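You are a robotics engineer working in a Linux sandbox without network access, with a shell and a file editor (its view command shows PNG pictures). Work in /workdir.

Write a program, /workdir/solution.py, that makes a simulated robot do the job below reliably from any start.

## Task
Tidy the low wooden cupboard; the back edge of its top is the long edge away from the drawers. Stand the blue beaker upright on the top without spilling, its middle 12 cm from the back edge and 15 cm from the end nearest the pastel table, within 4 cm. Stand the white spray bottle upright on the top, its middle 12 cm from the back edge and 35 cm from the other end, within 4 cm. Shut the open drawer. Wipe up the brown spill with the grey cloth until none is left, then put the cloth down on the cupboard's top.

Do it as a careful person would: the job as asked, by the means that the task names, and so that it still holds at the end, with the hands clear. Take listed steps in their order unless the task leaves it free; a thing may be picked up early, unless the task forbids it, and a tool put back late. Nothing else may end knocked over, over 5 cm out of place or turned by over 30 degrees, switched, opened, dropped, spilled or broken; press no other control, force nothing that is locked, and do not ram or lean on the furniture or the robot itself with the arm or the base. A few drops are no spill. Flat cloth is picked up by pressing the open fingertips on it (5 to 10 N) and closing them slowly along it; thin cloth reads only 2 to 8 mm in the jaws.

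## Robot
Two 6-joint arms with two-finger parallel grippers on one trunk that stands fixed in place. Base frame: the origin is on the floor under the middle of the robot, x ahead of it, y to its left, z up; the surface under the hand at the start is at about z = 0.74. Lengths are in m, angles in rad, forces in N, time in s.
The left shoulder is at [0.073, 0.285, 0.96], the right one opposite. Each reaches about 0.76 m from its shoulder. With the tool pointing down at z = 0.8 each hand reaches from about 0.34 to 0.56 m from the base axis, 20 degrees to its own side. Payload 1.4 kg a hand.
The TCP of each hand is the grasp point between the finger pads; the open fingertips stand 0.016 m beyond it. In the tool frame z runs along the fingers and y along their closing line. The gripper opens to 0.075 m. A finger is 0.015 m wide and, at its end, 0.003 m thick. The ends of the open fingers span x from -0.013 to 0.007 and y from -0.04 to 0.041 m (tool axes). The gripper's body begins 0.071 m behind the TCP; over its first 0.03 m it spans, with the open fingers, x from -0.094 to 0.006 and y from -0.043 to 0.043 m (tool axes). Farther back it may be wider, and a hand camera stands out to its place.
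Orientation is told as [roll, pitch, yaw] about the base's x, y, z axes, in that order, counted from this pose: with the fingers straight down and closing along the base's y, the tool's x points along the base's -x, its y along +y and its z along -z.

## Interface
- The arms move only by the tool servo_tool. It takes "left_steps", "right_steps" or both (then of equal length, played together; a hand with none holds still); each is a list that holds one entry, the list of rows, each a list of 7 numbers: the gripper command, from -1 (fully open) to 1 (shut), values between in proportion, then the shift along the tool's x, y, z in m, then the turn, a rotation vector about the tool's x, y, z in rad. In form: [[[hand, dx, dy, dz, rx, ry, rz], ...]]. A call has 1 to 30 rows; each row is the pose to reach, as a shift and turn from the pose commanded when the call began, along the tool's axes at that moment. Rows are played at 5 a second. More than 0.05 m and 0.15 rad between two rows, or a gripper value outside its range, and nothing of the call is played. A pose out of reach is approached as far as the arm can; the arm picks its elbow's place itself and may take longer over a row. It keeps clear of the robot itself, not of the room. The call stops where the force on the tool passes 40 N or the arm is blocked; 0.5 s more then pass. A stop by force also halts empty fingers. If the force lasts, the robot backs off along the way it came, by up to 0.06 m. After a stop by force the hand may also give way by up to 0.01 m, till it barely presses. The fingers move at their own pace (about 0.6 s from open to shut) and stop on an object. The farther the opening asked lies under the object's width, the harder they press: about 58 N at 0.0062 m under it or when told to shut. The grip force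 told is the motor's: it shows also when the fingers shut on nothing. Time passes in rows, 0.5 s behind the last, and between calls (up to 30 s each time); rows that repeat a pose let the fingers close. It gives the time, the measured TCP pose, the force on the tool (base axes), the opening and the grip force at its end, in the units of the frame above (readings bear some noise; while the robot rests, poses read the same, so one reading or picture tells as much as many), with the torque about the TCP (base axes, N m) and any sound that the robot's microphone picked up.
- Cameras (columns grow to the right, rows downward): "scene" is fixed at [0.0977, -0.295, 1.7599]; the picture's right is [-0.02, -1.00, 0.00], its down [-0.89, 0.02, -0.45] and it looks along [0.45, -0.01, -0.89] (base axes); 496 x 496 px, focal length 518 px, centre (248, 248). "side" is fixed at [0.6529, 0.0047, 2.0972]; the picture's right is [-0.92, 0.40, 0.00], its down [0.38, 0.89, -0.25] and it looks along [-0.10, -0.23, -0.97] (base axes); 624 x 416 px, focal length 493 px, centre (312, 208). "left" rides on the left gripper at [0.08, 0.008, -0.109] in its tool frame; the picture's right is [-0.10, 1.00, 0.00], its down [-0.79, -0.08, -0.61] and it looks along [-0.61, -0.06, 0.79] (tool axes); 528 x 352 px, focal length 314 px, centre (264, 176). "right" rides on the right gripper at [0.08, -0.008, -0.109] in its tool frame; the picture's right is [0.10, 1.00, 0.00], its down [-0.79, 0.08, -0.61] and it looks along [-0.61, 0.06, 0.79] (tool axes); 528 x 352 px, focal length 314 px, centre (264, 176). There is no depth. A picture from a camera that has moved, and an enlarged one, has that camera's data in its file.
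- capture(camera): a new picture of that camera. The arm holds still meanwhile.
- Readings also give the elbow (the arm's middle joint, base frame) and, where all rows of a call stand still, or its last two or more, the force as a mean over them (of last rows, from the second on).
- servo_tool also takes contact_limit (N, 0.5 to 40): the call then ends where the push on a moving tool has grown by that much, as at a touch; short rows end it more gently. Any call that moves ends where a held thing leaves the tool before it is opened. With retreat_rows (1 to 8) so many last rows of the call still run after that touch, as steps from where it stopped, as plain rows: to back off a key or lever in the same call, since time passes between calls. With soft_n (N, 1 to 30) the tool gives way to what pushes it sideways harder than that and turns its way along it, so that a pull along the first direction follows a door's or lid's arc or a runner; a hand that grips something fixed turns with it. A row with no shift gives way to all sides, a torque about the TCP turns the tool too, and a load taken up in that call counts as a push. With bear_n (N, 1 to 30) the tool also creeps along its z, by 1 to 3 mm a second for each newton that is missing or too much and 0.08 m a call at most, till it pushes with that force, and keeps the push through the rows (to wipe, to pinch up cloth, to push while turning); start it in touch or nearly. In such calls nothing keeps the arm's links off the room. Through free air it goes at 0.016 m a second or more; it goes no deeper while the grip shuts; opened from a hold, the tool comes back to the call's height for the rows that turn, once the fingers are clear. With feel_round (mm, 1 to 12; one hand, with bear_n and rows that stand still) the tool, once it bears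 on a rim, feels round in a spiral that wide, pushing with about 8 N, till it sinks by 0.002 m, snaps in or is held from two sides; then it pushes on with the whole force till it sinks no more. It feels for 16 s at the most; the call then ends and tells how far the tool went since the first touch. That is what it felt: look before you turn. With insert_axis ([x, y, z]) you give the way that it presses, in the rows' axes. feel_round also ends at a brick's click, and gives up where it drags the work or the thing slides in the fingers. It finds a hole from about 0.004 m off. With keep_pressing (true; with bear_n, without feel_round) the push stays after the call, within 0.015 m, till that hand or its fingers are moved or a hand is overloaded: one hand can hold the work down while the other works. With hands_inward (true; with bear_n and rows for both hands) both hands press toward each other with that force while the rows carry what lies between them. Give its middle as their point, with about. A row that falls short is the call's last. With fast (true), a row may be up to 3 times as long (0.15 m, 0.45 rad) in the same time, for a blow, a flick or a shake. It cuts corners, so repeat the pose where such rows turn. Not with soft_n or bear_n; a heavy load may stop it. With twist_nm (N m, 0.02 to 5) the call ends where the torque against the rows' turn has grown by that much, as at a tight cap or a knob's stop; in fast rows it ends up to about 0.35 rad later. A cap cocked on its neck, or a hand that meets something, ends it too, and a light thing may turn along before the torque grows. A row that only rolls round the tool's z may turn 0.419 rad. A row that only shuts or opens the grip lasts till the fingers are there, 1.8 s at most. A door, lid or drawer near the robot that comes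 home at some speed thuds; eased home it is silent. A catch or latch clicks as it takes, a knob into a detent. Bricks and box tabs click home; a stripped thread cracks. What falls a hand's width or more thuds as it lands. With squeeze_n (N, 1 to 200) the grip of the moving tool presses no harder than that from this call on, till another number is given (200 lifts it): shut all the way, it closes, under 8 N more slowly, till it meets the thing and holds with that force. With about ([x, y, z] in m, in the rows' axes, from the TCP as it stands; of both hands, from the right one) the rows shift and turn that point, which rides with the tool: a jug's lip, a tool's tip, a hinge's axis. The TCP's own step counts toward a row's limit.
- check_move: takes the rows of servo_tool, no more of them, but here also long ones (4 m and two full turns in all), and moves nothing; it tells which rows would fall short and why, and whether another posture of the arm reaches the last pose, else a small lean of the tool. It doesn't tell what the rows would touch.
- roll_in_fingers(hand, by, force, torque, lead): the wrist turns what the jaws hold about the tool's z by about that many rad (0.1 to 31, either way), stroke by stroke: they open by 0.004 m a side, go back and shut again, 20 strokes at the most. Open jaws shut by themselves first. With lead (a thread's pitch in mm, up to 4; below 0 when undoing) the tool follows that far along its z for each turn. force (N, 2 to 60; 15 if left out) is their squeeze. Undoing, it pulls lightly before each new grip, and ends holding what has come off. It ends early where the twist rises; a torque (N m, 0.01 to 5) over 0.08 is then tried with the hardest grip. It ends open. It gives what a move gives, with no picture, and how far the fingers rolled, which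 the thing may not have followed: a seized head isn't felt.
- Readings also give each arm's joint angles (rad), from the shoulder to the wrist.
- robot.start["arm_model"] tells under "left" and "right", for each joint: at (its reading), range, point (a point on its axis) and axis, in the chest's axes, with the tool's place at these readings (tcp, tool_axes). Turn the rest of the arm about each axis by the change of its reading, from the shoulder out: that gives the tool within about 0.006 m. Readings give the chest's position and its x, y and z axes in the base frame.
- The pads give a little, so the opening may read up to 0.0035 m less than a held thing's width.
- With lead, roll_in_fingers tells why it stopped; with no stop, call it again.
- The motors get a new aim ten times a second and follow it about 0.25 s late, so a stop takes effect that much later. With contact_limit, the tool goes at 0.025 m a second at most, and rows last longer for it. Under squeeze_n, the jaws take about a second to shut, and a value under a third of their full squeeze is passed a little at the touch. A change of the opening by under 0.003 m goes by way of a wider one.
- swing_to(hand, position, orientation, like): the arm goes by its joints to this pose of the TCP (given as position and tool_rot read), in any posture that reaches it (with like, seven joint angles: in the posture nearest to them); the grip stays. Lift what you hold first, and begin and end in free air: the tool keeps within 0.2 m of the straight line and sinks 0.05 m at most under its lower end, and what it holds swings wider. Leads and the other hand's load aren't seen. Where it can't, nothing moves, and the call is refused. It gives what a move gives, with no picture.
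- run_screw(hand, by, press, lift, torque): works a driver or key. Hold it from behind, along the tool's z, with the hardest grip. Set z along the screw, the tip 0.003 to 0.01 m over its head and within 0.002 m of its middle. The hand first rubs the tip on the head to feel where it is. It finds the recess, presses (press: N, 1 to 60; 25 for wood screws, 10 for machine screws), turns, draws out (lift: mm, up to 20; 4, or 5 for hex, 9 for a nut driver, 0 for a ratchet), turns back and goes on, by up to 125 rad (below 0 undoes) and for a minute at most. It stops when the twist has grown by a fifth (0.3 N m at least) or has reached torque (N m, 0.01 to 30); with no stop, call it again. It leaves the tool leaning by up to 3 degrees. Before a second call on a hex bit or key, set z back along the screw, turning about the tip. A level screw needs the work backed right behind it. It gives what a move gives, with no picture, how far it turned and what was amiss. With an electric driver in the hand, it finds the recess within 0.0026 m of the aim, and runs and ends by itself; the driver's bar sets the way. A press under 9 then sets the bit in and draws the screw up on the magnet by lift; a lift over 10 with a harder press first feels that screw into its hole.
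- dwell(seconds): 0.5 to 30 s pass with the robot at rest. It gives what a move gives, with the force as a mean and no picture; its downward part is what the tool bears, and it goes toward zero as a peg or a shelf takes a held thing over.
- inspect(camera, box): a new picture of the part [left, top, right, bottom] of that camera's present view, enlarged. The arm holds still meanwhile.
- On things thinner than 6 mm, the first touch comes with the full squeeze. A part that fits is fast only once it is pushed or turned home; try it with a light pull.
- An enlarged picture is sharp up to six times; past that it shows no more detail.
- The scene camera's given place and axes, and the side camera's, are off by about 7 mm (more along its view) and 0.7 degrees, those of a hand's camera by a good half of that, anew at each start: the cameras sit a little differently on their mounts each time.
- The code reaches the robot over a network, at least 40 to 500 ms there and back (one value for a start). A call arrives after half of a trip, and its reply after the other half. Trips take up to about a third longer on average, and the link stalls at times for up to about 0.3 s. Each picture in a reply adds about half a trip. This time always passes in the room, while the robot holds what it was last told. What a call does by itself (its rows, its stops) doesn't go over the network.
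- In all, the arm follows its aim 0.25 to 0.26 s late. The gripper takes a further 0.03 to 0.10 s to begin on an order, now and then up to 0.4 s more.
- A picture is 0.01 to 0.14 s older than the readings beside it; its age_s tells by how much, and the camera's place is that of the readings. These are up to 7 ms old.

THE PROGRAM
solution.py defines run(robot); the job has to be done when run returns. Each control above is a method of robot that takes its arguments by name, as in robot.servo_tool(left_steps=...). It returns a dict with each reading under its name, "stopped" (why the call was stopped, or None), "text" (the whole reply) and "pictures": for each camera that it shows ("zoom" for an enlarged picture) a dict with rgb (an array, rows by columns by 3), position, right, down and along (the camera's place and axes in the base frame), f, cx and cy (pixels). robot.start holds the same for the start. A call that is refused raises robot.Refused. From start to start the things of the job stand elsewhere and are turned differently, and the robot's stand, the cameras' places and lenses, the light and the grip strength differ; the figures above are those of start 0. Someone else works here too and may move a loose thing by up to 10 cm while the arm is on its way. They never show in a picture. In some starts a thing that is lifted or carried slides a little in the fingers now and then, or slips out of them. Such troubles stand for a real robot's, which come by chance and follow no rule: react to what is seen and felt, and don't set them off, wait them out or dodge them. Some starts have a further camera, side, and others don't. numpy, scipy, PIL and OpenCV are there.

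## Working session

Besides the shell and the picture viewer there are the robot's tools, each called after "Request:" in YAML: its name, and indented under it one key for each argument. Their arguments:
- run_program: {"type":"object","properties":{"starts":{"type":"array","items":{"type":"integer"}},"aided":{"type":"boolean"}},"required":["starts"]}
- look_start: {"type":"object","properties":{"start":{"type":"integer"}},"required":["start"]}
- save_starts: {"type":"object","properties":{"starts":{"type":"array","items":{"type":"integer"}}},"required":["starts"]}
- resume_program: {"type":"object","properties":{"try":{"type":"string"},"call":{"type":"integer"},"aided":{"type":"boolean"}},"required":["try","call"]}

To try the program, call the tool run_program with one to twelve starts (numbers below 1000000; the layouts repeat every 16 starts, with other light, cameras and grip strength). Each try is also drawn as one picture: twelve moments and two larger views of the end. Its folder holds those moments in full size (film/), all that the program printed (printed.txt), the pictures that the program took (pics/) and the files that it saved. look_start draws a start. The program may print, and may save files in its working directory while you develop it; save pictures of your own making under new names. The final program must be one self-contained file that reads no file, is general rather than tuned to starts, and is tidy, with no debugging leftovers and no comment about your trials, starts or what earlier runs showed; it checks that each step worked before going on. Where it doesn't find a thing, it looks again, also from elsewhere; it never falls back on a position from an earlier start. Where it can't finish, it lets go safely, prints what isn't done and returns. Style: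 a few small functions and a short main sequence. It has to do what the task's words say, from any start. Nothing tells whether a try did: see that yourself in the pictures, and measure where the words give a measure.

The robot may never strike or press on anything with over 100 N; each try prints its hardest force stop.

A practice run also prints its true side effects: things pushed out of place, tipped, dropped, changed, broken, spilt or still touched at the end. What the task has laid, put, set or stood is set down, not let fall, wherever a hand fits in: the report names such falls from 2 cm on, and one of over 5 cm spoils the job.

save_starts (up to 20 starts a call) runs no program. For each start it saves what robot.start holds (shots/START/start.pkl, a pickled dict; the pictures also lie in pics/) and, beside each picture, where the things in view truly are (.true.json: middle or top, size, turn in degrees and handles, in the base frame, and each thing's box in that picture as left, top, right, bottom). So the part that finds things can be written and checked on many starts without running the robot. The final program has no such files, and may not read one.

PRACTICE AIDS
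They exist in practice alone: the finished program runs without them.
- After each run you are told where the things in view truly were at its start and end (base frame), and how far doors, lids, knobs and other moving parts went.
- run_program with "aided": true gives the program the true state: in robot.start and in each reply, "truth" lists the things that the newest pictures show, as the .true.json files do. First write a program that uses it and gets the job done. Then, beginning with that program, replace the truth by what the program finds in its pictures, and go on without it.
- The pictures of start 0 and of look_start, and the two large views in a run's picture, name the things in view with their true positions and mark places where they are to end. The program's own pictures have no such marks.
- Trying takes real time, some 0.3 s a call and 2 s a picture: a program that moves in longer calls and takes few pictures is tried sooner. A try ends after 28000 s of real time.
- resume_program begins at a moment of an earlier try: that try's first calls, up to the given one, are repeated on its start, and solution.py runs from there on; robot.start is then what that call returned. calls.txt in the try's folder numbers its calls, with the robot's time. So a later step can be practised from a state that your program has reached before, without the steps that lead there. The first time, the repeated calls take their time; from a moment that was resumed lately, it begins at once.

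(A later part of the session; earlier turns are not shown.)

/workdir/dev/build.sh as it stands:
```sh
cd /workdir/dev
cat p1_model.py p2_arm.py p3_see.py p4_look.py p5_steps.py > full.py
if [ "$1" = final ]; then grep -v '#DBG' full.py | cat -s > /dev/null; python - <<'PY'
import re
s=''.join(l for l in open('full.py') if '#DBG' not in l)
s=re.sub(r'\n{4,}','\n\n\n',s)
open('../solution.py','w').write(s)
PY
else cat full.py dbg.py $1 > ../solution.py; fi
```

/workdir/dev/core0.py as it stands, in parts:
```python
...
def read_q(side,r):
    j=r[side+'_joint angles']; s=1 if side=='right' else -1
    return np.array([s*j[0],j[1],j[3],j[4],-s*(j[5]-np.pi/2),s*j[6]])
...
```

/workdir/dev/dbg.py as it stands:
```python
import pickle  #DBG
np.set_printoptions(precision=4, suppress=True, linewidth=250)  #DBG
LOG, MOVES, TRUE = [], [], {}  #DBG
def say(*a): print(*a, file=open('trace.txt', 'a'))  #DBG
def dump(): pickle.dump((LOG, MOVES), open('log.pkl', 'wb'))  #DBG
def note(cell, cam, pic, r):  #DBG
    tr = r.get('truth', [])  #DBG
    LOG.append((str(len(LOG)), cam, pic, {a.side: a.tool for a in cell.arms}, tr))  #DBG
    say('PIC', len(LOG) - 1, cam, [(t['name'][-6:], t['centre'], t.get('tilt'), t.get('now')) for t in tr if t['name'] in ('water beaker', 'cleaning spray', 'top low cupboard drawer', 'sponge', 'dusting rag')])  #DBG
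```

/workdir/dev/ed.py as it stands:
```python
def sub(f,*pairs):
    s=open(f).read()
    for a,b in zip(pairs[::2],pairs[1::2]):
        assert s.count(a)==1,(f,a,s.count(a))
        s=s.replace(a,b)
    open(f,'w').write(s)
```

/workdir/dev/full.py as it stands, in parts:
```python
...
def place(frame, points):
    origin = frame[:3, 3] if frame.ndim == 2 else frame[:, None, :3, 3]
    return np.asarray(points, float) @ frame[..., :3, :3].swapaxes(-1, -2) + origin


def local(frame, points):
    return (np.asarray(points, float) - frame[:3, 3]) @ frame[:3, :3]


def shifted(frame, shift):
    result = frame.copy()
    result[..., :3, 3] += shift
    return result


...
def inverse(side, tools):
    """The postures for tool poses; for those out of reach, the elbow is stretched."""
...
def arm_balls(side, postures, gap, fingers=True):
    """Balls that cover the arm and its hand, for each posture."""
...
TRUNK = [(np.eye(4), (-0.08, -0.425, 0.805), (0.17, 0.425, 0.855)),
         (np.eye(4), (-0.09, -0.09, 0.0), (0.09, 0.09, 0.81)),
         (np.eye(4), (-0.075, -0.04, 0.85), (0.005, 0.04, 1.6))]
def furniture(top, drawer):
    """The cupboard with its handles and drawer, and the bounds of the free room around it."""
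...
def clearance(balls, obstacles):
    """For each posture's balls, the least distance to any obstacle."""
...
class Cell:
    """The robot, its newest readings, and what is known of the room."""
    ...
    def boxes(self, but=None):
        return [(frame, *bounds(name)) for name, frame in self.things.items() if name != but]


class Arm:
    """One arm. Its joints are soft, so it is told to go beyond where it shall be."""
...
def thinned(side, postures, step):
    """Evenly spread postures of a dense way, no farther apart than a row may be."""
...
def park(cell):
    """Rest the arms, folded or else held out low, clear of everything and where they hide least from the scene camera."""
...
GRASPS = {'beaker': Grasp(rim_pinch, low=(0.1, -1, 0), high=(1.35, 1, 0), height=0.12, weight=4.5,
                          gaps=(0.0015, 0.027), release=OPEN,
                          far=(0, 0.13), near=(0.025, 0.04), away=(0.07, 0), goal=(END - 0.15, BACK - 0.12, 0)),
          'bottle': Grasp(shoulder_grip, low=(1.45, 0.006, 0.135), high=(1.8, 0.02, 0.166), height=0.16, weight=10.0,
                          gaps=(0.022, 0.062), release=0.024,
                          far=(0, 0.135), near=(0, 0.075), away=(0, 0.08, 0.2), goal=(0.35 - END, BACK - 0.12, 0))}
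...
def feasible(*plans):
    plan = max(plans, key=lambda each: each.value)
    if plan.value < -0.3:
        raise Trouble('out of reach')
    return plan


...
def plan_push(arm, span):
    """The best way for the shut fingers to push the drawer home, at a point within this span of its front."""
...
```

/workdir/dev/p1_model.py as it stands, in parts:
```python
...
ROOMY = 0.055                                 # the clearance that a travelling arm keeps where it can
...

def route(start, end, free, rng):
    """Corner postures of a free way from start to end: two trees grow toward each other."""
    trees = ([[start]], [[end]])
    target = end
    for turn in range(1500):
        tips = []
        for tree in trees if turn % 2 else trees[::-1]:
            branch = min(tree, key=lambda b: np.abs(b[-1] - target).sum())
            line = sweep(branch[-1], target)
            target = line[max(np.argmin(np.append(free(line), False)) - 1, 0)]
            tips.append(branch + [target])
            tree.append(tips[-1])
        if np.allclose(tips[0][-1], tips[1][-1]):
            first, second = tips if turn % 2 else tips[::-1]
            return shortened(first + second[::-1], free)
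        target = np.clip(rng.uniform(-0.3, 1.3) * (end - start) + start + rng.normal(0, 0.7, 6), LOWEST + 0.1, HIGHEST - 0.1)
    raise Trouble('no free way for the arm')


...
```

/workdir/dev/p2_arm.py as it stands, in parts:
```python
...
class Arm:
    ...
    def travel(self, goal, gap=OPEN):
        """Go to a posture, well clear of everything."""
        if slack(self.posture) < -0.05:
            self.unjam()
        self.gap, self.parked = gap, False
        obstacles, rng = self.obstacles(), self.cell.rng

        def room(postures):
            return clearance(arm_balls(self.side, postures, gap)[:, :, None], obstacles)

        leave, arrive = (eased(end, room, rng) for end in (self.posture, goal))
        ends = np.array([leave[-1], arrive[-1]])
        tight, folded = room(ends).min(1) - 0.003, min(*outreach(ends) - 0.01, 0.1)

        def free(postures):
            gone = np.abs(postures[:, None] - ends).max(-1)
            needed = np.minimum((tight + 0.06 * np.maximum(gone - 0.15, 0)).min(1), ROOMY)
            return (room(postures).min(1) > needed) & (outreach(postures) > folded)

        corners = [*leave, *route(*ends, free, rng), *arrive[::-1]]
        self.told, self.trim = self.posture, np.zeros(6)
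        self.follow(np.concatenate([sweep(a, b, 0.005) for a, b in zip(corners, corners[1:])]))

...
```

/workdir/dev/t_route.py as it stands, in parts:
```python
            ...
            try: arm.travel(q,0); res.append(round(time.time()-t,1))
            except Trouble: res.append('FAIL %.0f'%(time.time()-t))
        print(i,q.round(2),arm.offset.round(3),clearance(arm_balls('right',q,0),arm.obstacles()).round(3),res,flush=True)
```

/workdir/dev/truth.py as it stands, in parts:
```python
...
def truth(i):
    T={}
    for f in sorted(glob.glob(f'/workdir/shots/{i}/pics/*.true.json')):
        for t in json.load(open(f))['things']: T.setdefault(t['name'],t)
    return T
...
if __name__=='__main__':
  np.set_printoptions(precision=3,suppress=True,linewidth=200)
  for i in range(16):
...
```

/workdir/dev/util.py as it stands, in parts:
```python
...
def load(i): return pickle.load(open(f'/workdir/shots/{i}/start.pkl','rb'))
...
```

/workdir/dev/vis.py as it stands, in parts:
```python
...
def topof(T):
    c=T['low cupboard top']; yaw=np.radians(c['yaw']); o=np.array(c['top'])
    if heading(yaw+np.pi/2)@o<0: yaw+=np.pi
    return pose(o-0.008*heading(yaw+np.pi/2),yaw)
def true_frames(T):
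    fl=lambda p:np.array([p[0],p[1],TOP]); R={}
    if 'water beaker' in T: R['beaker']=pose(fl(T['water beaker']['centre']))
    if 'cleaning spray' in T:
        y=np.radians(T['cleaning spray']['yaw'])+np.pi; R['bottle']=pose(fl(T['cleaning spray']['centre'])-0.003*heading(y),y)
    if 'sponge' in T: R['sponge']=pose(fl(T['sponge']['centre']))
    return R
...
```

```bash
cd /workdir/dev; export OMP_NUM_THREADS=1; cat > t_pushway.py <<'EOF'
"""travel to and from the drawer push, with noisy offsets; report route failures, times and least clearances"""
import sys,time,os
exec(open('full.py').read()); exec(open('dbg.py').read())
from truth import truth
from util import load
src=open('vis.py').read(); exec(src[src.index('np.set_print'):])
say=lambda *a:None
class R: pass
def put(cell,side,q):
    s=1 if side=='right' else -1
    cell.reply[side+'_joint angles']=[s*q[0],q[1],0,q[2],q[3],np.pi/2-s*q[4],s*q[5]]
PATH=[]
def follow(s,p,*a): put(s.cell,s.side,p[-1]); PATH.append((s,p)); return True
Arm.follow=follow
def timed(f,*a):
    t=time.time(); PATH.clear()
    try: f(*a)
    except Trouble as e: return 'FAIL %.0f'%(time.time()-t)
    t=time.time()-t; s,p=PATH[-1]; b=arm_balls(s.side,p,s.gap)
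    return '%.1fs/%d(t%.0f f%.0f b%.0f)'%(t,len(thinned(s.side,p,0.03)),1000*clearance(b,TRUNK).min(),1000*clearance(b,furniture(shifted(s.cell.top,s.offset/2),s.cell.drawer)).min(),1000*clearance(b,s.cell.boxes()).min())
def one(i,k):
    r=R(); r.start=dict(load(i)); T=truth(i); out=[]
    cell=Cell(r); rng=cell.rng=np.random.default_rng(i+100*k); cell.top=shifted(topof(T),rng.normal(0,0.008,3)*(1,1,0)); cell.things=true_frames(T); cell.drawer=0.105
    for n in GRASPS: cell.things[n]=shifted(cell.things[n],place(cell.top,GRASPS[n].goal)-cell.things[n][:3,3])
    for a in cell.arms: a.offset=rng.normal(0,0.014,3)
    park(cell)
    plan = feasible(*(plan_push(arm, span) for arm in cell.arms for span in ((-0.36, 0), (0, 0.36)))); arm=plan.arm
    out.append(arm.side+' x%.2f in '%local(cell.top,plan.way[0][:3,3])[0]+timed(arm.travel,inverse(arm.side,plan.way[0])[0],0))
    for d in (0.105,0.0):
        cell.drawer=d; arm.gap=0
        q=inverse(arm.side,shifted(plan.way[0],rng.normal(0,0.003,3)))[0]; put(cell,arm.side,q); arm.parked=False
        out.append('out '+timed(park,cell))
    print(i,*out,flush=True)
for i in map(int,sys.argv[2:]):
    for k in range(int(sys.argv[1])): one(i,k)
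EOF
time python t_pushway.py 2 0 1 2 3 4 5 6 7 8 9 10 11 12 13 14 15
```

```text
0 right x-0.13 in 1.2s/68(t21 f46 b60) out 1.4s/41(t26 f17 b297) out 1.1s/37(t20 f57 b294)
0 right x-0.13 in 0.8s/82(t21 f44 b112) out 1.0s/41(t16 f25 b299) out 1.2s/53(t22 f54 b231)
1 left x0.10 in 0.6s/46(t20 f49 b121) out 0.8s/38(t19 f27 b201) out 0.6s/34(t13 f55 b181)
1 left x0.11 in 0.5s/43(t20 f51 b99) out 0.5s/42(t21 f20 b234) out 0.6s/31(t20 f53 b191)
2 right x0.14 in 1.1s/58(t24 f39 b72) out 0.9s/44(t18 f15 b268) out 13.9s/63(t25 f39 b264)
2 right x0.16 in 1.1s/60(t22 f31 b81) out 1.1s/61(t12 f5 b278) out FAIL 14
3 right x0.17 in 0.6s/50(t24 f44 b119) out 0.7s/43(t24 f6 b302) out 0.8s/41(t30 f48 b296)
3 right x0.19 in 1.3s/53(t22 f32 b98) out 1.1s/44(t21 f9 b281) out FAIL 12
4 right x-0.14 in 0.3s/54(t21 f55 b52) out 0.4s/54(t16 f31 b124) out 0.3s/55(t22 f58 b61)
4 right x-0.15 in 0.3s/54(t21 f55 b60) out 0.4s/51(t18 f23 b119) out 0.4s/76(t18 f62 b212)
5 right x-0.14 in 0.4s/66(t20 f55 b72) out 0.3s/30(t25 f25 b265) out 0.3s/30(t19 f110 b265)
5 right x-0.14 in 0.5s/56(t20 f55 b92) out 0.3s/58(t27 f24 b199) out 0.6s/44(t23 f83 b66)
6 right x-0.14 in 0.3s/59(t20 f54 b62) out 1.2s/39(t18 f26 b237) out 0.6s/35(t17 f97 b236)
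6 right x-0.15 in 0.3s/52(t22 f55 b79) out 0.5s/39(t20 f27 b236) out 0.4s/37(t26 f99 b241)
7 left x0.11 in 0.6s/45(t20 f54 b105) out 0.5s/34(t18 f21 b205) out 0.4s/41(t22 f57 b219)
7 left x0.12 in 0.5s/44(t21 f50 b97) out 0.4s/35(t16 f21 b214) out 0.3s/29(t18 f60 b194)
8 right x-0.12 in 0.8s/33(t24 f54 b382) out 0.7s/43(t23 f20 b382) out 1.2s/39(t20 f67 b350)
8 right x-0.11 in 0.3s/32(t21 f54 b379) out 0.6s/40(t16 f21 b380) out 0.5s/36(t20 f66 b377)
9 left x0.10 in 0.8s/47(t20 f48 b125) out 0.8s/54(t25 f26 b92) out 2.1s/59(t18 f47 b60)
9 left x0.09 in 0.6s/44(t20 f52 b129) out 2.0s/63(t25 f24 b107) out 0.9s/58(t21 f59 b91)
10 right x-0.10 in 0.3s/28(t21 f52 b364) out 0.4s/28(t24 f22 b365) out 0.4s/27(t16 f99 b359)
10 right x-0.10 in 0.3s/29(t20 f53 b366) out 0.5s/33(t22 f21 b366) out 0.5s/36(t20 f77 b286)
11 right x-0.10 in 0.4s/56(t21 f47 b62) out 0.7s/33(t20 f23 b366) out 0.3s/31(t16 f99 b369)
11 right x-0.10 in 0.8s/62(t24 f52 b64) out 0.3s/31(t24 f20 b369) out 0.2s/30(t26 f97 b369)
12 right x-0.10 in 0.8s/74(t21 f51 b59) out 0.4s/65(t20 f20 b369) out 0.3s/32(t26 f96 b369)
12 right x-0.10 in 0.3s/71(t20 f53 b56) out 0.3s/31(t21 f21 b369) out 0.4s/40(t19 f101 b367)
13 right x-0.15 in 0.6s/54(t25 f55 b68) out 0.4s/51(t23 f27 b108) out 0.6s/53(t23 f62 b162)
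13 right x-0.15 in 0.3s/57(t23 f54 b62) out 0.6s/63(t25 f23 b194) out 0.4s/54(t26 f69 b108)
14 right x-0.14 in 0.4s/38(t20 f55 b251) out 0.5s/37(t17 f30 b250) out 0.4s/32(t27 f103 b254)
14 right x-0.13 in 1.0s/67(t21 f55 b86) out 0.4s/45(t20 f21 b251) out 0.5s/34(t20 f99 b251)
15 right x-0.13 in 0.4s/51(t20 f55 b66) out 0.4s/31(t21 f23 b258) out 0.3s/31(t20 f108 b258)
15 right x-0.13 in 0.5s/57(t22 f55 b50) out 0.4s/36(t22 f28 b260) out 0.4s/34(t22 f105 b260)
real	4m21.074s
user	4m19.979s
sys	0m0.928s
```

```bash
cd /workdir/dev; export OMP_NUM_THREADS=1; for f in p1_model p2_arm p3_see p4_look p5_steps; do cp $f.py old8_$f.py; done; python - <<'EOF'
from ed import sub
sub('p1_model.py','''def route(start, end, free, rng):
    """Corner postures of a free way from start to end: two trees grow toward each other."""
    trees = ([[start]], [[end]])
    target = end
    for turn in range(1500):
        tips = []
''','''def route(start, end, roomy, rng):
    """Corner postures of a free way from start to end: two trees grow toward each other, content with ever less room."""
    trees = ([[start]], [[end]])
    target = end
    for turn in range(2000):
        tips, free = [], partial(roomy, share=np.interp(turn, (300, 1500), (1, 0.25)))
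''')
sub('p2_arm.py','''        def free(postures):
            gone = np.abs(postures[:, None] - ends).max(-1)
            needed = np.minimum((tight + 0.06 * np.maximum(gone - 0.15, 0)).min(1), ROOMY)
''','''        def roomy(postures, share):
            gone = np.abs(postures[:, None] - ends).max(-1)
            needed = np.minimum(share * (tight + 0.06 * np.maximum(gone - 0.15, 0)).min(1), ROOMY)
''')
sub('p2_arm.py','*route(*ends, free, rng)','*route(*ends, roomy, rng)')
EOF
bash build.sh; time python t_pushway.py 14 2 3
```

```text
2 right x0.14 in 1.1s/58(t24 f39 b72) out 0.9s/44(t18 f15 b268) out 5.5s/63(t25 f39 b282)
2 right x0.16 in 1.1s/60(t22 f31 b81) out 1.3s/61(t12 f5 b278) out 6.5s/66(t16 f32 b302)
2 right x0.13 in 0.8s/62(t21 f46 b59) out 1.6s/40(t20 f17 b306) out 4.6s/49(t18 f46 b305)
2 right x0.12 in 0.6s/62(t21 f41 b55) out 1.4s/51(t23 f14 b293) out 5.8s/45(t21 f33 b281)
2 right x0.17 in 4.9s/67(t21 f27 b84) out 7.5s/77(t20 f8 b103) out 5.8s/76(t22 f31 b85)
2 right x0.16 in 0.5s/58(t24 f39 b78) out 0.5s/48(t22 f9 b287) out 1.1s/52(t25 f37 b301)
2 right x0.14 in 0.5s/60(t21 f42 b60) out 0.8s/51(t24 f5 b279) out 1.5s/45(t20 f39 b281)
2 right x0.15 in 2.5s/59(t21 f29 b89) out 4.1s/48(t16 f4 b194) out 4.8s/56(t22 f38 b277)
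2 right x0.17 in 5.6s/74(t21 f24 b74) out 10.4s/62(t17 f14 b87) out 10.1s/69(t17 f26 b59)
2 right x0.18 in 0.7s/72(t21 f37 b63) out 0.9s/35(t16 f13 b302) out 0.8s/51(t16 f33 b279)
2 right x0.15 in 0.4s/55(t20 f41 b92) out 0.6s/48(t17 f14 b297) out 1.0s/49(t23 f41 b292)
2 right x0.13 in 1.4s/59(t21 f43 b101) out 3.1s/49(t19 f12 b248) out 7.6s/49(t21 f37 b273)
2 right x0.18 in 0.9s/54(t20 f29 b115) out 1.2s/84(t20 f7 b77) out 8.1s/71(t18 f37 b194)
2 right x0.15 in 1.1s/67(t20 f38 b114) out 0.8s/60(t18 f8 b72) out 9.1s/65(t20 f31 b79)
3 right x0.17 in 0.6s/50(t24 f44 b119) out 0.7s/43(t24 f6 b302) out 0.8s/41(t30 f48 b296)
3 right x0.19 in 1.2s/53(t22 f32 b98) out 1.2s/44(t21 f9 b281) out 7.0s/45(t23 f41 b204)
3 right x0.18 in 1.4s/55(t20 f29 b79) out 3.8s/36(t21 f8 b270) out 9.1s/49(t22 f22 b241)
3 right x0.17 in 2.1s/49(t21 f23 b136) out 7.4s/37(t16 f2 b271) out 9.4s/52(t22 f28 b238)
3 right x0.16 in 0.7s/44(t20 f36 b160) out 0.9s/54(t13 f9 b240) out 3.4s/42(t21 f43 b255)
3 right x0.15 in 0.5s/47(t21 f42 b115) out 0.5s/43(t23 f11 b301) out 1.2s/44(t16 f42 b304)
3 right x0.14 in 0.4s/49(t19 f28 b104) out 0.5s/39(t7 f-4 b291) out 7.0s/45(t19 f30 b271)
3 right x0.14 in 0.4s/55(t21 f41 b42) out 0.8s/35(t23 f7 b308) out 1.6s/47(t21 f41 b303)
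3 right x0.14 in 0.4s/48(t20 f41 b114) out 0.6s/43(t19 f12 b305) out 2.0s/45(t19 f35 b289)
3 right x0.16 in 5.2s/51(t21 f30 b129) out 1.4s/59(t17 f7 b253) out 6.1s/56(t20 f38 b286)
3 right x0.13 in 0.5s/46(t21 f40 b123) out 0.6s/43(t21 f10 b256) out 3.1s/50(t22 f32 b299)
3 right x0.15 in 0.4s/51(t22 f47 b77) out 0.6s/43(t19 f16 b268) out 3.9s/53(t19 f43 b256)
3 right x-0.12 in 1.0s/56(t21 f52 b74) out 1.1s/43(t21 f18 b286) out 2.3s/54(t11 f75 b309)
3 right x0.17 in 0.9s/55(t21 f31 b77) out 1.0s/34(t20 f7 b299) out 5.6s/47(t17 f44 b281)
real	6m29.123s
user	6m27.751s
sys	0m1.067s
```

Request:
run_program:
  starts: [67,306,307,322,323,305,308,309,310,311,312,313]

```text
start 67: the program ran to its end; ended at 348 s after 139 calls; force stops 0; side effects: none; picture: runs/056_start67/film.png
truly, at the start (base frame, m): water beaker middle [0.549, -0.459, 0.805], turned -172.0 degrees; low cupboard top top [0.576, -0.293, 0.74], turned -135.0 degrees; cleaning spray middle [0.816, -0.276, 0.875], turned 155.0 degrees; top low cupboard drawer middle [0.442, -0.159, 0.355], slid to 0.1 (shut 0.0, open 0.365); dusting rag middle [0.708, -0.031, 0.743]; sponge middle [0.337, -0.47, 0.756]
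truly, at the end (base frame, m): water beaker middle [0.433, -0.581, 0.805], turned -178.0 degrees; low cupboard top top [0.576, -0.293, 0.74], turned -135.0 degrees; cleaning spray middle [0.727, -0.303, 0.875], turned 168.0 degrees; top low cupboard drawer middle [0.513, -0.23, 0.355], slid to -0.0 (shut 0.0, open 0.365); dusting rag middle [0.64, -0.074, 0.753]
truly, parts that move: top low cupboard drawer slides from 0 (shut) to 365 (open) mm: 100 at the start, -0 to 100 on the way, -0 at the end; cleaning spray trigger turns from 0 (shut) to 20 (open) degrees: -0 at the start, -0 to -0 on the way, -0 at the end; right low cupboard door turns from 0 (shut) to 108 (open) degrees: 0 at the start, 0 to 0 on the way, 0 at the end; left low cupboard door turns from 0 (shut) to 108 (open) degrees: 0 at the start, 0 to 0 on the way, 0 at the end; bottom low cupboard drawer slides from 0 (shut) to 365 (open) mm: 0 at the start, 0 to 0 on the way, 0 at the end
Done: stand the beaker at its place
Done: stand the bottle at its place
Done: shut the drawer
Done: wipe up the spill and put the cloth down

start 306: the program ran to its end; ended at 308 s after 145 calls; force stops 0; side effects: none; picture: runs/056_start306/film.png
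truly, at the start (base frame, m): water beaker middle [0.509, -0.489, 0.805], turned -16.0 degrees; low cupboard top top [0.576, -0.293, 0.74], turned -135.0 degrees; cleaning spray middle [0.794, -0.265, 0.875], turned -9.0 degrees; top low cupboard drawer middle [0.442, -0.159, 0.355], slid to 0.1 (shut 0.0, open 0.365); dusting rag middle [0.708, -0.031, 0.743]; lid middle [0.006, -0.701, 0.877], turned -135.0 degrees; sponge middle [0.342, -0.465, 0.756]; spare rice jar middle [0.006, -0.701, 0.807], turned -135.0 degrees; lid middle [-0.049, -0.813, 0.852], turned -135.0 degrees; rice bath jar middle [-0.049, -0.813, 0.794], turned -135.0 degrees; white dish middle [-0.155, -0.693, 0.747], turned -135.0 degrees; right low cupboard door middle [0.251, -0.284, 0.61], turned to 0.0 degrees (shut 0.0, open 108.0)
truly, at the end (base frame, m): water beaker middle [0.452, -0.576, 0.805], turned -16.0 degrees; low cupboard top top [0.576, -0.293, 0.74], turned -135.0 degrees; cleaning spray middle [0.715, -0.3, 0.875], turned -1.0 degrees; top low cupboard drawer middle [0.513, -0.23, 0.355], slid to -0.0 (shut 0.0, open 0.365); dusting rag middle [0.636, -0.068, 0.755]
truly, parts that move: top low cupboard drawer slides from 0 (shut) to 365 (open) mm: 100 at the start, -0 to 100 on the way, -0 at the end; right low cupboard door turns from 0 (shut) to 108 (open) degrees: 0 at the start, 0 to 0 on the way, 0 at the end; cleaning spray trigger turns from 0 (shut) to 20 (open) degrees: -0 at the start, -0 to -0 on the way, -0 at the end; left low cupboard door turns from 0 (shut) to 108 (open) degrees: 0 at the start, 0 to 0 on the way, 0 at the end; bottom low cupboard drawer slides from 0 (shut) to 365 (open) mm: 0 at the start, 0 to 0 on the way, 0 at the end
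Done: stand the beaker at its place
Done: stand the bottle at its place
Done: shut the drawer
Done: wipe up the spill and put the cloth down

start 307: the program ran to its end; ended at 343 s after 158 calls; force stops 0; side effects: none; picture: runs/056_start307/film.png
truly, at the start (base frame, m): water beaker middle [0.549, -0.459, 0.805], turned -172.0 degrees; low cupboard top top [0.576, -0.293, 0.74], turned -135.0 degrees; cleaning spray middle [0.816, -0.276, 0.875], turned 155.0 degrees; top low cupboard drawer middle [0.442, -0.159, 0.355], slid to 0.1 (shut 0.0, open 0.365); dusting rag middle [0.708, -0.031, 0.743]; sponge middle [0.337, -0.47, 0.756]; lid middle [-0.049, -0.813, 0.852], turned -135.0 degrees; rice bath jar middle [-0.049, -0.813, 0.794], turned -135.0 degrees; grimy pastel middle [-0.134, -0.672, 0.751], turned -49.0 degrees; white dish middle [-0.156, -0.693, 0.747], turned -135.0 degrees
truly, at the end (base frame, m): water beaker middle [0.429, -0.576, 0.805], turned 174.0 degrees; low cupboard top top [0.576, -0.293, 0.74], turned -135.0 degrees; cleaning spray middle [0.719, -0.297, 0.875], turned 170.0 degrees; top low cupboard drawer middle [0.513, -0.23, 0.355], slid to -0.0 (shut 0.0, open 0.365); dusting rag middle [0.658, -0.099, 0.755]
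truly, parts that move: top low cupboard drawer slides from 0 (shut) to 365 (open) mm: 100 at the start, -0 to 100 on the way, -0 at the end; cleaning spray trigger turns from 0 (shut) to 20 (open) degrees: -0 at the start, -0 to -0 on the way, -0 at the end; right low cupboard door turns from 0 (shut) to 108 (open) degrees: 0 at the start, 0 to 0 on the way, 0 at the end; left low cupboard door turns from 0 (shut) to 108 (open) degrees: 0 at the start, 0 to 0 on the way, 0 at the end; bottom low cupboard drawer slides from 0 (shut) to 365 (open) mm: 0 at the start, 0 to 0 on the way, 0 at the end
Done: stand the beaker at its place
Done: stand the bottle at its place
Done: shut the drawer
Done: wipe up the spill and put the cloth down

start 322: the program ran to its end; ended at 282 s after 131 calls; force stops 0; side effects: none; picture: runs/056_start322/film.png
truly, at the start (base frame, m): water beaker middle [0.509, -0.489, 0.805], turned -16.0 degrees; low cupboard top top [0.576, -0.293, 0.74], turned -135.0 degrees; cleaning spray middle [0.794, -0.265, 0.875], turned -9.0 degrees; top low cupboard drawer middle [0.442, -0.159, 0.355], slid to 0.1 (shut 0.0, open 0.365); dusting rag middle [0.708, -0.031, 0.743]; lid middle [0.006, -0.701, 0.877], turned -135.0 degrees; sponge middle [0.342, -0.465, 0.756]; lid middle [-0.049, -0.813, 0.852], turned -135.0 degrees; grimy pastel middle [-0.134, -0.672, 0.751], turned -49.0 degrees; rice bath jar middle [-0.049, -0.813, 0.794], turned -135.0 degrees; grimy pastel middle [-0.155, -0.693, 0.751], turned -44.0 degrees; white dish middle [-0.155, -0.693, 0.747], turned -135.0 degrees; right low cupboard door middle [0.251, -0.284, 0.61], turned to 0.0 degrees (shut 0.0, open 108.0)
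truly, at the end (base frame, m): water beaker middle [0.433, -0.567, 0.805], turned -33.0 degrees; low cupboard top top [0.576, -0.293, 0.74], turned -135.0 degrees; cleaning spray middle [0.72, -0.291, 0.875], turned -1.0 degrees; top low cupboard drawer middle [0.513, -0.23, 0.355], slid to -0.0 (shut 0.0, open 0.365); dusting rag middle [0.658, -0.102, 0.754]; sponge middle [0.342, -0.465, 0.756]
truly, parts that move: top low cupboard drawer slides from 0 (shut) to 365 (open) mm: 100 at the start, -0 to 100 on the way, -0 at the end; right low cupboard door turns from 0 (shut) to 108 (open) degrees: 0 at the start, 0 to 0 on the way, 0 at the end; cleaning spray trigger turns from 0 (shut) to 20 (open) degrees: -0 at the start, -0 to -0 on the way, -0 at the end; left low cupboard door turns from 0 (shut) to 108 (open) degrees: 0 at the start, 0 to 0 on the way, 0 at the end; bottom low cupboard drawer slides from 0 (shut) to 365 (open) mm: 0 at the start, 0 to 0 on the way, 0 at the end
Done: stand the beaker at its place
Done: stand the bottle at its place
Done: shut the drawer
Done: wipe up the spill and put the cloth down

start 323: the program ran to its end; ended at 329 s after 142 calls; force stops 0; side effects: none; picture: runs/056_start323/film.png
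truly, at the start (base frame, m): water beaker middle [0.55, -0.459, 0.805], turned -172.0 degrees; low cupboard top top [0.576, -0.293, 0.74], turned -135.0 degrees; cleaning spray middle [0.816, -0.276, 0.875], turned 155.0 degrees; top low cupboard drawer middle [0.442, -0.159, 0.355], slid to 0.1 (shut 0.0, open 0.365); dusting rag middle [0.708, -0.031, 0.743]; sponge middle [0.337, -0.469, 0.756]; spare rice jar middle [0.006, -0.701, 0.807], turned -135.0 degrees; rice bath jar middle [-0.049, -0.813, 0.794], turned -135.0 degrees
truly, at the end (base frame, m): water beaker middle [0.433, -0.571, 0.805], turned 179.0 degrees; low cupboard top top [0.576, -0.293, 0.74], turned -135.0 degrees; cleaning spray middle [0.717, -0.302, 0.875], turned 167.0 degrees; top low cupboard drawer middle [0.513, -0.23, 0.355], slid to -0.0 (shut 0.0, open 0.365); dusting rag middle [0.655, -0.098, 0.755]; spare rice jar middle [0.006, -0.701, 0.807], turned -135.0 degrees
truly, parts that move: top low cupboard drawer slides from 0 (shut) to 365 (open) mm: 100 at the start, -0 to 100 on the way, -0 at the end; cleaning spray trigger turns from 0 (shut) to 20 (open) degrees: -0 at the start, -0 to -0 on the way, -0 at the end; right low cupboard door turns from 0 (shut) to 108 (open) degrees: 0 at the start, 0 to 0 on the way, 0 at the end; left low cupboard door turns from 0 (shut) to 108 (open) degrees: 0 at the start, 0 to 0 on the way, 0 at the end
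Done: stand the beaker at its place
Done: stand the bottle at its place
Done: shut the drawer
Done: wipe up the spill and put the cloth down

start 305: the program ran to its end; ended at 329 s after 148 calls; force stops 0; side effects: none; picture: runs/056_start305/film.png
truly, at the start (base frame, m): water beaker middle [0.697, 0.473, 0.805], turned 16.0 degrees; low cupboard top top [0.506, 0.435, 0.74], turned -45.0 degrees; cleaning spray middle [0.355, 0.828, 0.875], turned -115.0 degrees; top low cupboard drawer middle [0.371, 0.301, 0.355], slid to 0.1 (shut 0.0, open 0.365); dusting rag middle [0.243, 0.566, 0.743]; left low cupboard door middle [0.181, 0.425, 0.61], turned to 0.0 degrees (shut 0.0, open 108.0); sponge middle [0.595, 0.241, 0.756]; right low cupboard door middle [0.496, 0.11, 0.61], turned to 0.0 degrees (shut 0.0, open 108.0)
truly, at the end (base frame, m): water beaker middle [0.785, 0.297, 0.805], turned -9.0 degrees; low cupboard top top [0.506, 0.435, 0.74], turned -45.0 degrees; cleaning spray middle [0.517, 0.576, 0.875], turned -168.0 degrees; top low cupboard drawer middle [0.442, 0.371, 0.355], slid to -0.0 (shut 0.0, open 0.365); dusting rag middle [0.303, 0.523, 0.755]
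truly, parts that move: top low cupboard drawer slides from 0 (shut) to 365 (open) mm: 100 at the start, -0 to 100 on the way, -0 at the end; left low cupboard door turns from 0 (shut) to 108 (open) degrees: 0 at the start, 0 to 0 on the way, 0 at the end; right low cupboard door turns from 0 (shut) to 108 (open) degrees: 0 at the start, 0 to 0 on the way, 0 at the end; cleaning spray trigger turns from 0 (shut) to 20 (open) degrees: -0 at the start, -0 to -0 on the way, -0 at the end
Done: stand the beaker at its place
Done: stand the bottle at its place
Done: shut the drawer
Done: wipe up the spill and put the cloth down

start 308: the program ran to its end; ended at 390 s after 158 calls; force stops 0; side effects: none; picture: runs/056_start308/film.png
truly, at the start (base frame, m): water beaker middle [0.174, -0.652, 0.805], turned 43.0 degrees; low cupboard top top [0.3, -0.515, 0.74], turned -180.0 degrees; cleaning spray middle [0.544, -0.632, 0.875], turned -139.0 degrees; top low cupboard drawer middle [0.3, -0.325, 0.355], slid to 0.1 (shut 0.0, open 0.365); dusting rag middle [0.578, -0.422, 0.743]; sponge middle [0.017, -0.47, 0.756]
truly, at the end (base frame, m): water beaker middle [0.011, -0.62, 0.805], turned 22.0 degrees; low cupboard top top [0.3, -0.515, 0.74], turned -180.0 degrees; cleaning spray middle [0.411, -0.615, 0.875], turned 130.0 degrees; top low cupboard drawer middle [0.3, -0.425, 0.355], slid to -0.0 (shut 0.0, open 0.365); dusting rag middle [0.567, -0.431, 0.756]; sponge middle [0.017, -0.47, 0.756]
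truly, parts that move: top low cupboard drawer slides from 0 (shut) to 365 (open) mm: 100 at the start, -0 to 100 on the way, -0 at the end; cleaning spray trigger turns from 0 (shut) to 20 (open) degrees: -0 at the start, -0 to -0 on the way, -0 at the end; right low cupboard door turns from 0 (shut) to 108 (open) degrees: 0 at the start, 0 to 0 on the way, 0 at the end; left low cupboard door turns from 0 (shut) to 108 (open) degrees: 0 at the start, 0 to 0 on the way, 0 at the end; bottom low cupboard drawer slides from 0 (shut) to 365 (open) mm: 0 at the start, 0 to 0 on the way, 0 at the end
Done: stand the beaker at its place
Done: stand the bottle at its place
Done: shut the drawer
Done: wipe up the spill and put the cloth down

start 309: the program ran to its end; ended at 314 s after 155 calls; force stops 0; side effects: none; picture: runs/056_start309/film.png
truly, at the start (base frame, m): water beaker middle [0.194, -0.591, 0.805], turned -82.0 degrees; low cupboard top top [0.3, -0.515, 0.74], turned 180.0 degrees; cleaning spray middle [0.514, -0.697, 0.875], turned 162.0 degrees; top low cupboard drawer middle [0.3, -0.325, 0.355], slid to 0.1 (shut 0.0, open 0.365); dusting rag middle [0.578, -0.423, 0.743]; sponge middle [0.005, -0.47, 0.756]; cleaning spray trigger middle [0.549, -0.708, 0.965], turned to -0.0 degrees (shut 0.0, open 20.0)
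truly, at the end (base frame, m): water beaker middle [-0.008, -0.606, 0.805], turned -139.0 degrees; low cupboard top top [0.3, -0.515, 0.74], turned 180.0 degrees; cleaning spray middle [0.403, -0.612, 0.875], turned 118.0 degrees; top low cupboard drawer middle [0.3, -0.425, 0.355], slid to -0.0 (shut 0.0, open 0.365); dusting rag middle [0.568, -0.437, 0.756]; sponge middle [0.005, -0.47, 0.756]; lid middle [-0.392, -0.4, 0.877], turned 180.0 degrees
truly, parts that move: top low cupboard drawer slides from 0 (shut) to 365 (open) mm: 100 at the start, -0 to 100 on the way, -0 at the end; cleaning spray trigger turns from 0 (shut) to 20 (open) degrees: -0 at the start, -0 to -0 on the way, -0 at the end; right low cupboard door turns from 0 (shut) to 108 (open) degrees: 0 at the start, 0 to 0 on the way, 0 at the end; left low cupboard door turns from 0 (shut) to 108 (open) degrees: 0 at the start, 0 to 0 on the way, 0 at the end; bottom low cupboard drawer slides from 0 (shut) to 365 (open) mm: 0 at the start, 0 to 0 on the way, 0 at the end
Done: stand the beaker at its place
Done: stand the bottle at its place
Done: shut the drawer
Done: wipe up the spill and put the cloth down

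start 310: the program ran to its end; ended at 291 s after 139 calls; force stops 0; side effects: none; picture: runs/056_start310/film.png
truly, at the start (base frame, m): water beaker middle [0.251, -0.696, 0.805], turned -136.0 degrees; low cupboard top top [0.3, -0.515, 0.74], turned 180.0 degrees; cleaning spray middle [0.589, -0.638, 0.875], turned 19.0 degrees; top low cupboard drawer middle [0.3, -0.325, 0.355], slid to 0.1 (shut 0.0, open 0.365); dusting rag middle [0.578, -0.423, 0.743]; sponge middle [0.185, -0.47, 0.756]
truly, at the end (base frame, m): water beaker middle [0.011, -0.615, 0.805], turned -172.0 degrees; low cupboard top top [0.3, -0.515, 0.74], turned 180.0 degrees; cleaning spray middle [0.386, -0.609, 0.875], turned -58.0 degrees; top low cupboard drawer middle [0.3, -0.425, 0.355], slid to 0.0 (shut 0.0, open 0.365); dusting rag middle [0.575, -0.397, 0.752]
truly, parts that move: top low cupboard drawer slides from 0 (shut) to 365 (open) mm: 100 at the start, 0 to 100 on the way, 0 at the end; cleaning spray trigger turns from 0 (shut) to 20 (open) degrees: -0 at the start, -0 to -0 on the way, -0 at the end; right low cupboard door turns from 0 (shut) to 108 (open) degrees: 0 at the start, 0 to 0 on the way, 0 at the end; left low cupboard door turns from 0 (shut) to 108 (open) degrees: 0 at the start, 0 to 0 on the way, 0 at the end
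Done: stand the beaker at its place
Done: stand the bottle at its place
Done: shut the drawer
Done: wipe up the spill and put the cloth down

start 311: the program ran to its end; ended at 327 s after 144 calls; force stops 0; side effects: none; picture: runs/056_start311/film.png
truly, at the start (base frame, m): water beaker middle [0.764, 0.42, 0.805], turned -134.0 degrees; low cupboard top top [0.506, 0.435, 0.74], turned -45.0 degrees; cleaning spray middle [0.387, 0.731, 0.875], turned 9.0 degrees; top low cupboard drawer middle [0.371, 0.301, 0.355], slid to 0.1 (shut 0.0, open 0.365); dusting rag middle [0.243, 0.566, 0.743]; cleaning spray trigger middle [0.351, 0.726, 0.965], turned to -0.0 degrees (shut 0.0, open 20.0); left low cupboard door middle [0.181, 0.425, 0.61], turned to 0.0 degrees (shut 0.0, open 108.0); sponge middle [0.592, 0.238, 0.756]
truly, at the end (base frame, m): water beaker middle [0.79, 0.299, 0.805], turned -161.0 degrees; low cupboard top top [0.506, 0.435, 0.74], turned -45.0 degrees; cleaning spray middle [0.511, 0.566, 0.875], turned 33.0 degrees; top low cupboard drawer middle [0.442, 0.371, 0.355], slid to -0.0 (shut 0.0, open 0.365); dusting rag middle [0.289, 0.561, 0.754]
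truly, parts that move: top low cupboard drawer slides from 0 (shut) to 365 (open) mm: 100 at the start, -0 to 100 on the way, -0 at the end; cleaning spray trigger turns from 0 (shut) to 20 (open) degrees: -0 at the start, -0 to -0 on the way, -0 at the end; left low cupboard door turns from 0 (shut) to 108 (open) degrees: 0 at the start, 0 to 0 on the way, 0 at the end; right low cupboard door turns from 0 (shut) to 108 (open) degrees: 0 at the start, 0 to 0 on the way, 0 at the end
Done: stand the beaker at its place
Done: stand the bottle at its place
Done: shut the drawer
Done: wipe up the spill and put the cloth down

start 312: the program ran to its end; ended at 300 s after 148 calls; force stops 0; side effects: none; picture: runs/056_start312/film.png
truly, at the start (base frame, m): water beaker middle [0.575, -0.541, 0.805], turned 29.0 degrees; low cupboard top top [0.576, -0.364, 0.74], turned -135.0 degrees; cleaning spray middle [0.824, -0.208, 0.875], turned -145.0 degrees; top low cupboard drawer middle [0.442, -0.23, 0.355], slid to 0.1 (shut 0.0, open 0.365); dusting rag middle [0.708, -0.102, 0.743]; lid middle [0.006, -0.772, 0.877], turned -135.0 degrees; sponge middle [0.437, -0.508, 0.756]; right low cupboard door middle [0.251, -0.355, 0.61], turned to 0.0 degrees (shut 0.0, open 108.0)
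truly, at the end (base frame, m): water beaker middle [0.438, -0.635, 0.805], turned -2.0 degrees; low cupboard top top [0.576, -0.364, 0.74], turned -135.0 degrees; cleaning spray middle [0.725, -0.364, 0.875], turned -171.0 degrees; top low cupboard drawer middle [0.513, -0.3, 0.355], slid to -0.0 (shut 0.0, open 0.365); dusting rag middle [0.642, -0.136, 0.755]; lid middle [0.006, -0.772, 0.877], turned -135.0 degrees
truly, parts that move: top low cupboard drawer slides from 0 (shut) to 365 (open) mm: 100 at the start, -0 to 100 on the way, -0 at the end; right low cupboard door turns from 0 (shut) to 108 (open) degrees: 0 at the start, 0 to 0 on the way, 0 at the end; cleaning spray trigger turns from 0 (shut) to 20 (open) degrees: -0 at the start, -0 to -0 on the way, -0 at the end; left low cupboard door turns from 0 (shut) to 108 (open) degrees: 0 at the start, 0 to 0 on the way, 0 at the end
Done: stand the beaker at its place
Done: stand the bottle at its place
Done: shut the drawer
Done: wipe up the spill and put the cloth down

start 313: the program ran to its end; ended at 335 s after 142 calls; force stops 0; side effects: none; picture: runs/056_start313/film.png
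truly, at the start (base frame, m): water beaker middle [0.698, 0.416, 0.805], turned -33.0 degrees; low cupboard top top [0.505, 0.435, 0.74], turned -45.0 degrees; cleaning spray middle [0.312, 0.791, 0.875], turned -60.0 degrees; top low cupboard drawer middle [0.371, 0.301, 0.355], slid to 0.1 (shut 0.0, open 0.365); dusting rag middle [0.243, 0.566, 0.743]; left low cupboard door middle [0.181, 0.425, 0.61], turned to 0.0 degrees (shut 0.0, open 108.0); sponge middle [0.583, 0.294, 0.756]; cleaning spray trigger middle [0.294, 0.823, 0.965], turned to -0.0 degrees (shut 0.0, open 20.0); right low cupboard door middle [0.496, 0.11, 0.61], turned to 0.0 degrees (shut 0.0, open 108.0)
truly, at the end (base frame, m): water beaker middle [0.789, 0.304, 0.805], turned -37.0 degrees; low cupboard top top [0.505, 0.435, 0.74], turned -45.0 degrees; cleaning spray middle [0.504, 0.598, 0.875], turned -111.0 degrees; top low cupboard drawer middle [0.442, 0.371, 0.355], slid to -0.0 (shut 0.0, open 0.365); dusting rag middle [0.27, 0.526, 0.758]
truly, parts that move: top low cupboard drawer slides from 0 (shut) to 365 (open) mm: 100 at the start, -0 to 100 on the way, -0 at the end; left low cupboard door turns from 0 (shut) to 108 (open) degrees: 0 at the start, 0 to 0 on the way, 0 at the end; cleaning spray trigger turns from 0 (shut) to 20 (open) degrees: -0 at the start, -0 to -0 on the way, -0 at the end; right low cupboard door turns from 0 (shut) to 108 (open) degrees: 0 at the start, 0 to 0 on the way, 0 at the end
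Done: stand the beaker at its place
Done: stand the bottle at its place
Done: shut the drawer
Done: wipe up the spill and put the cloth down
```

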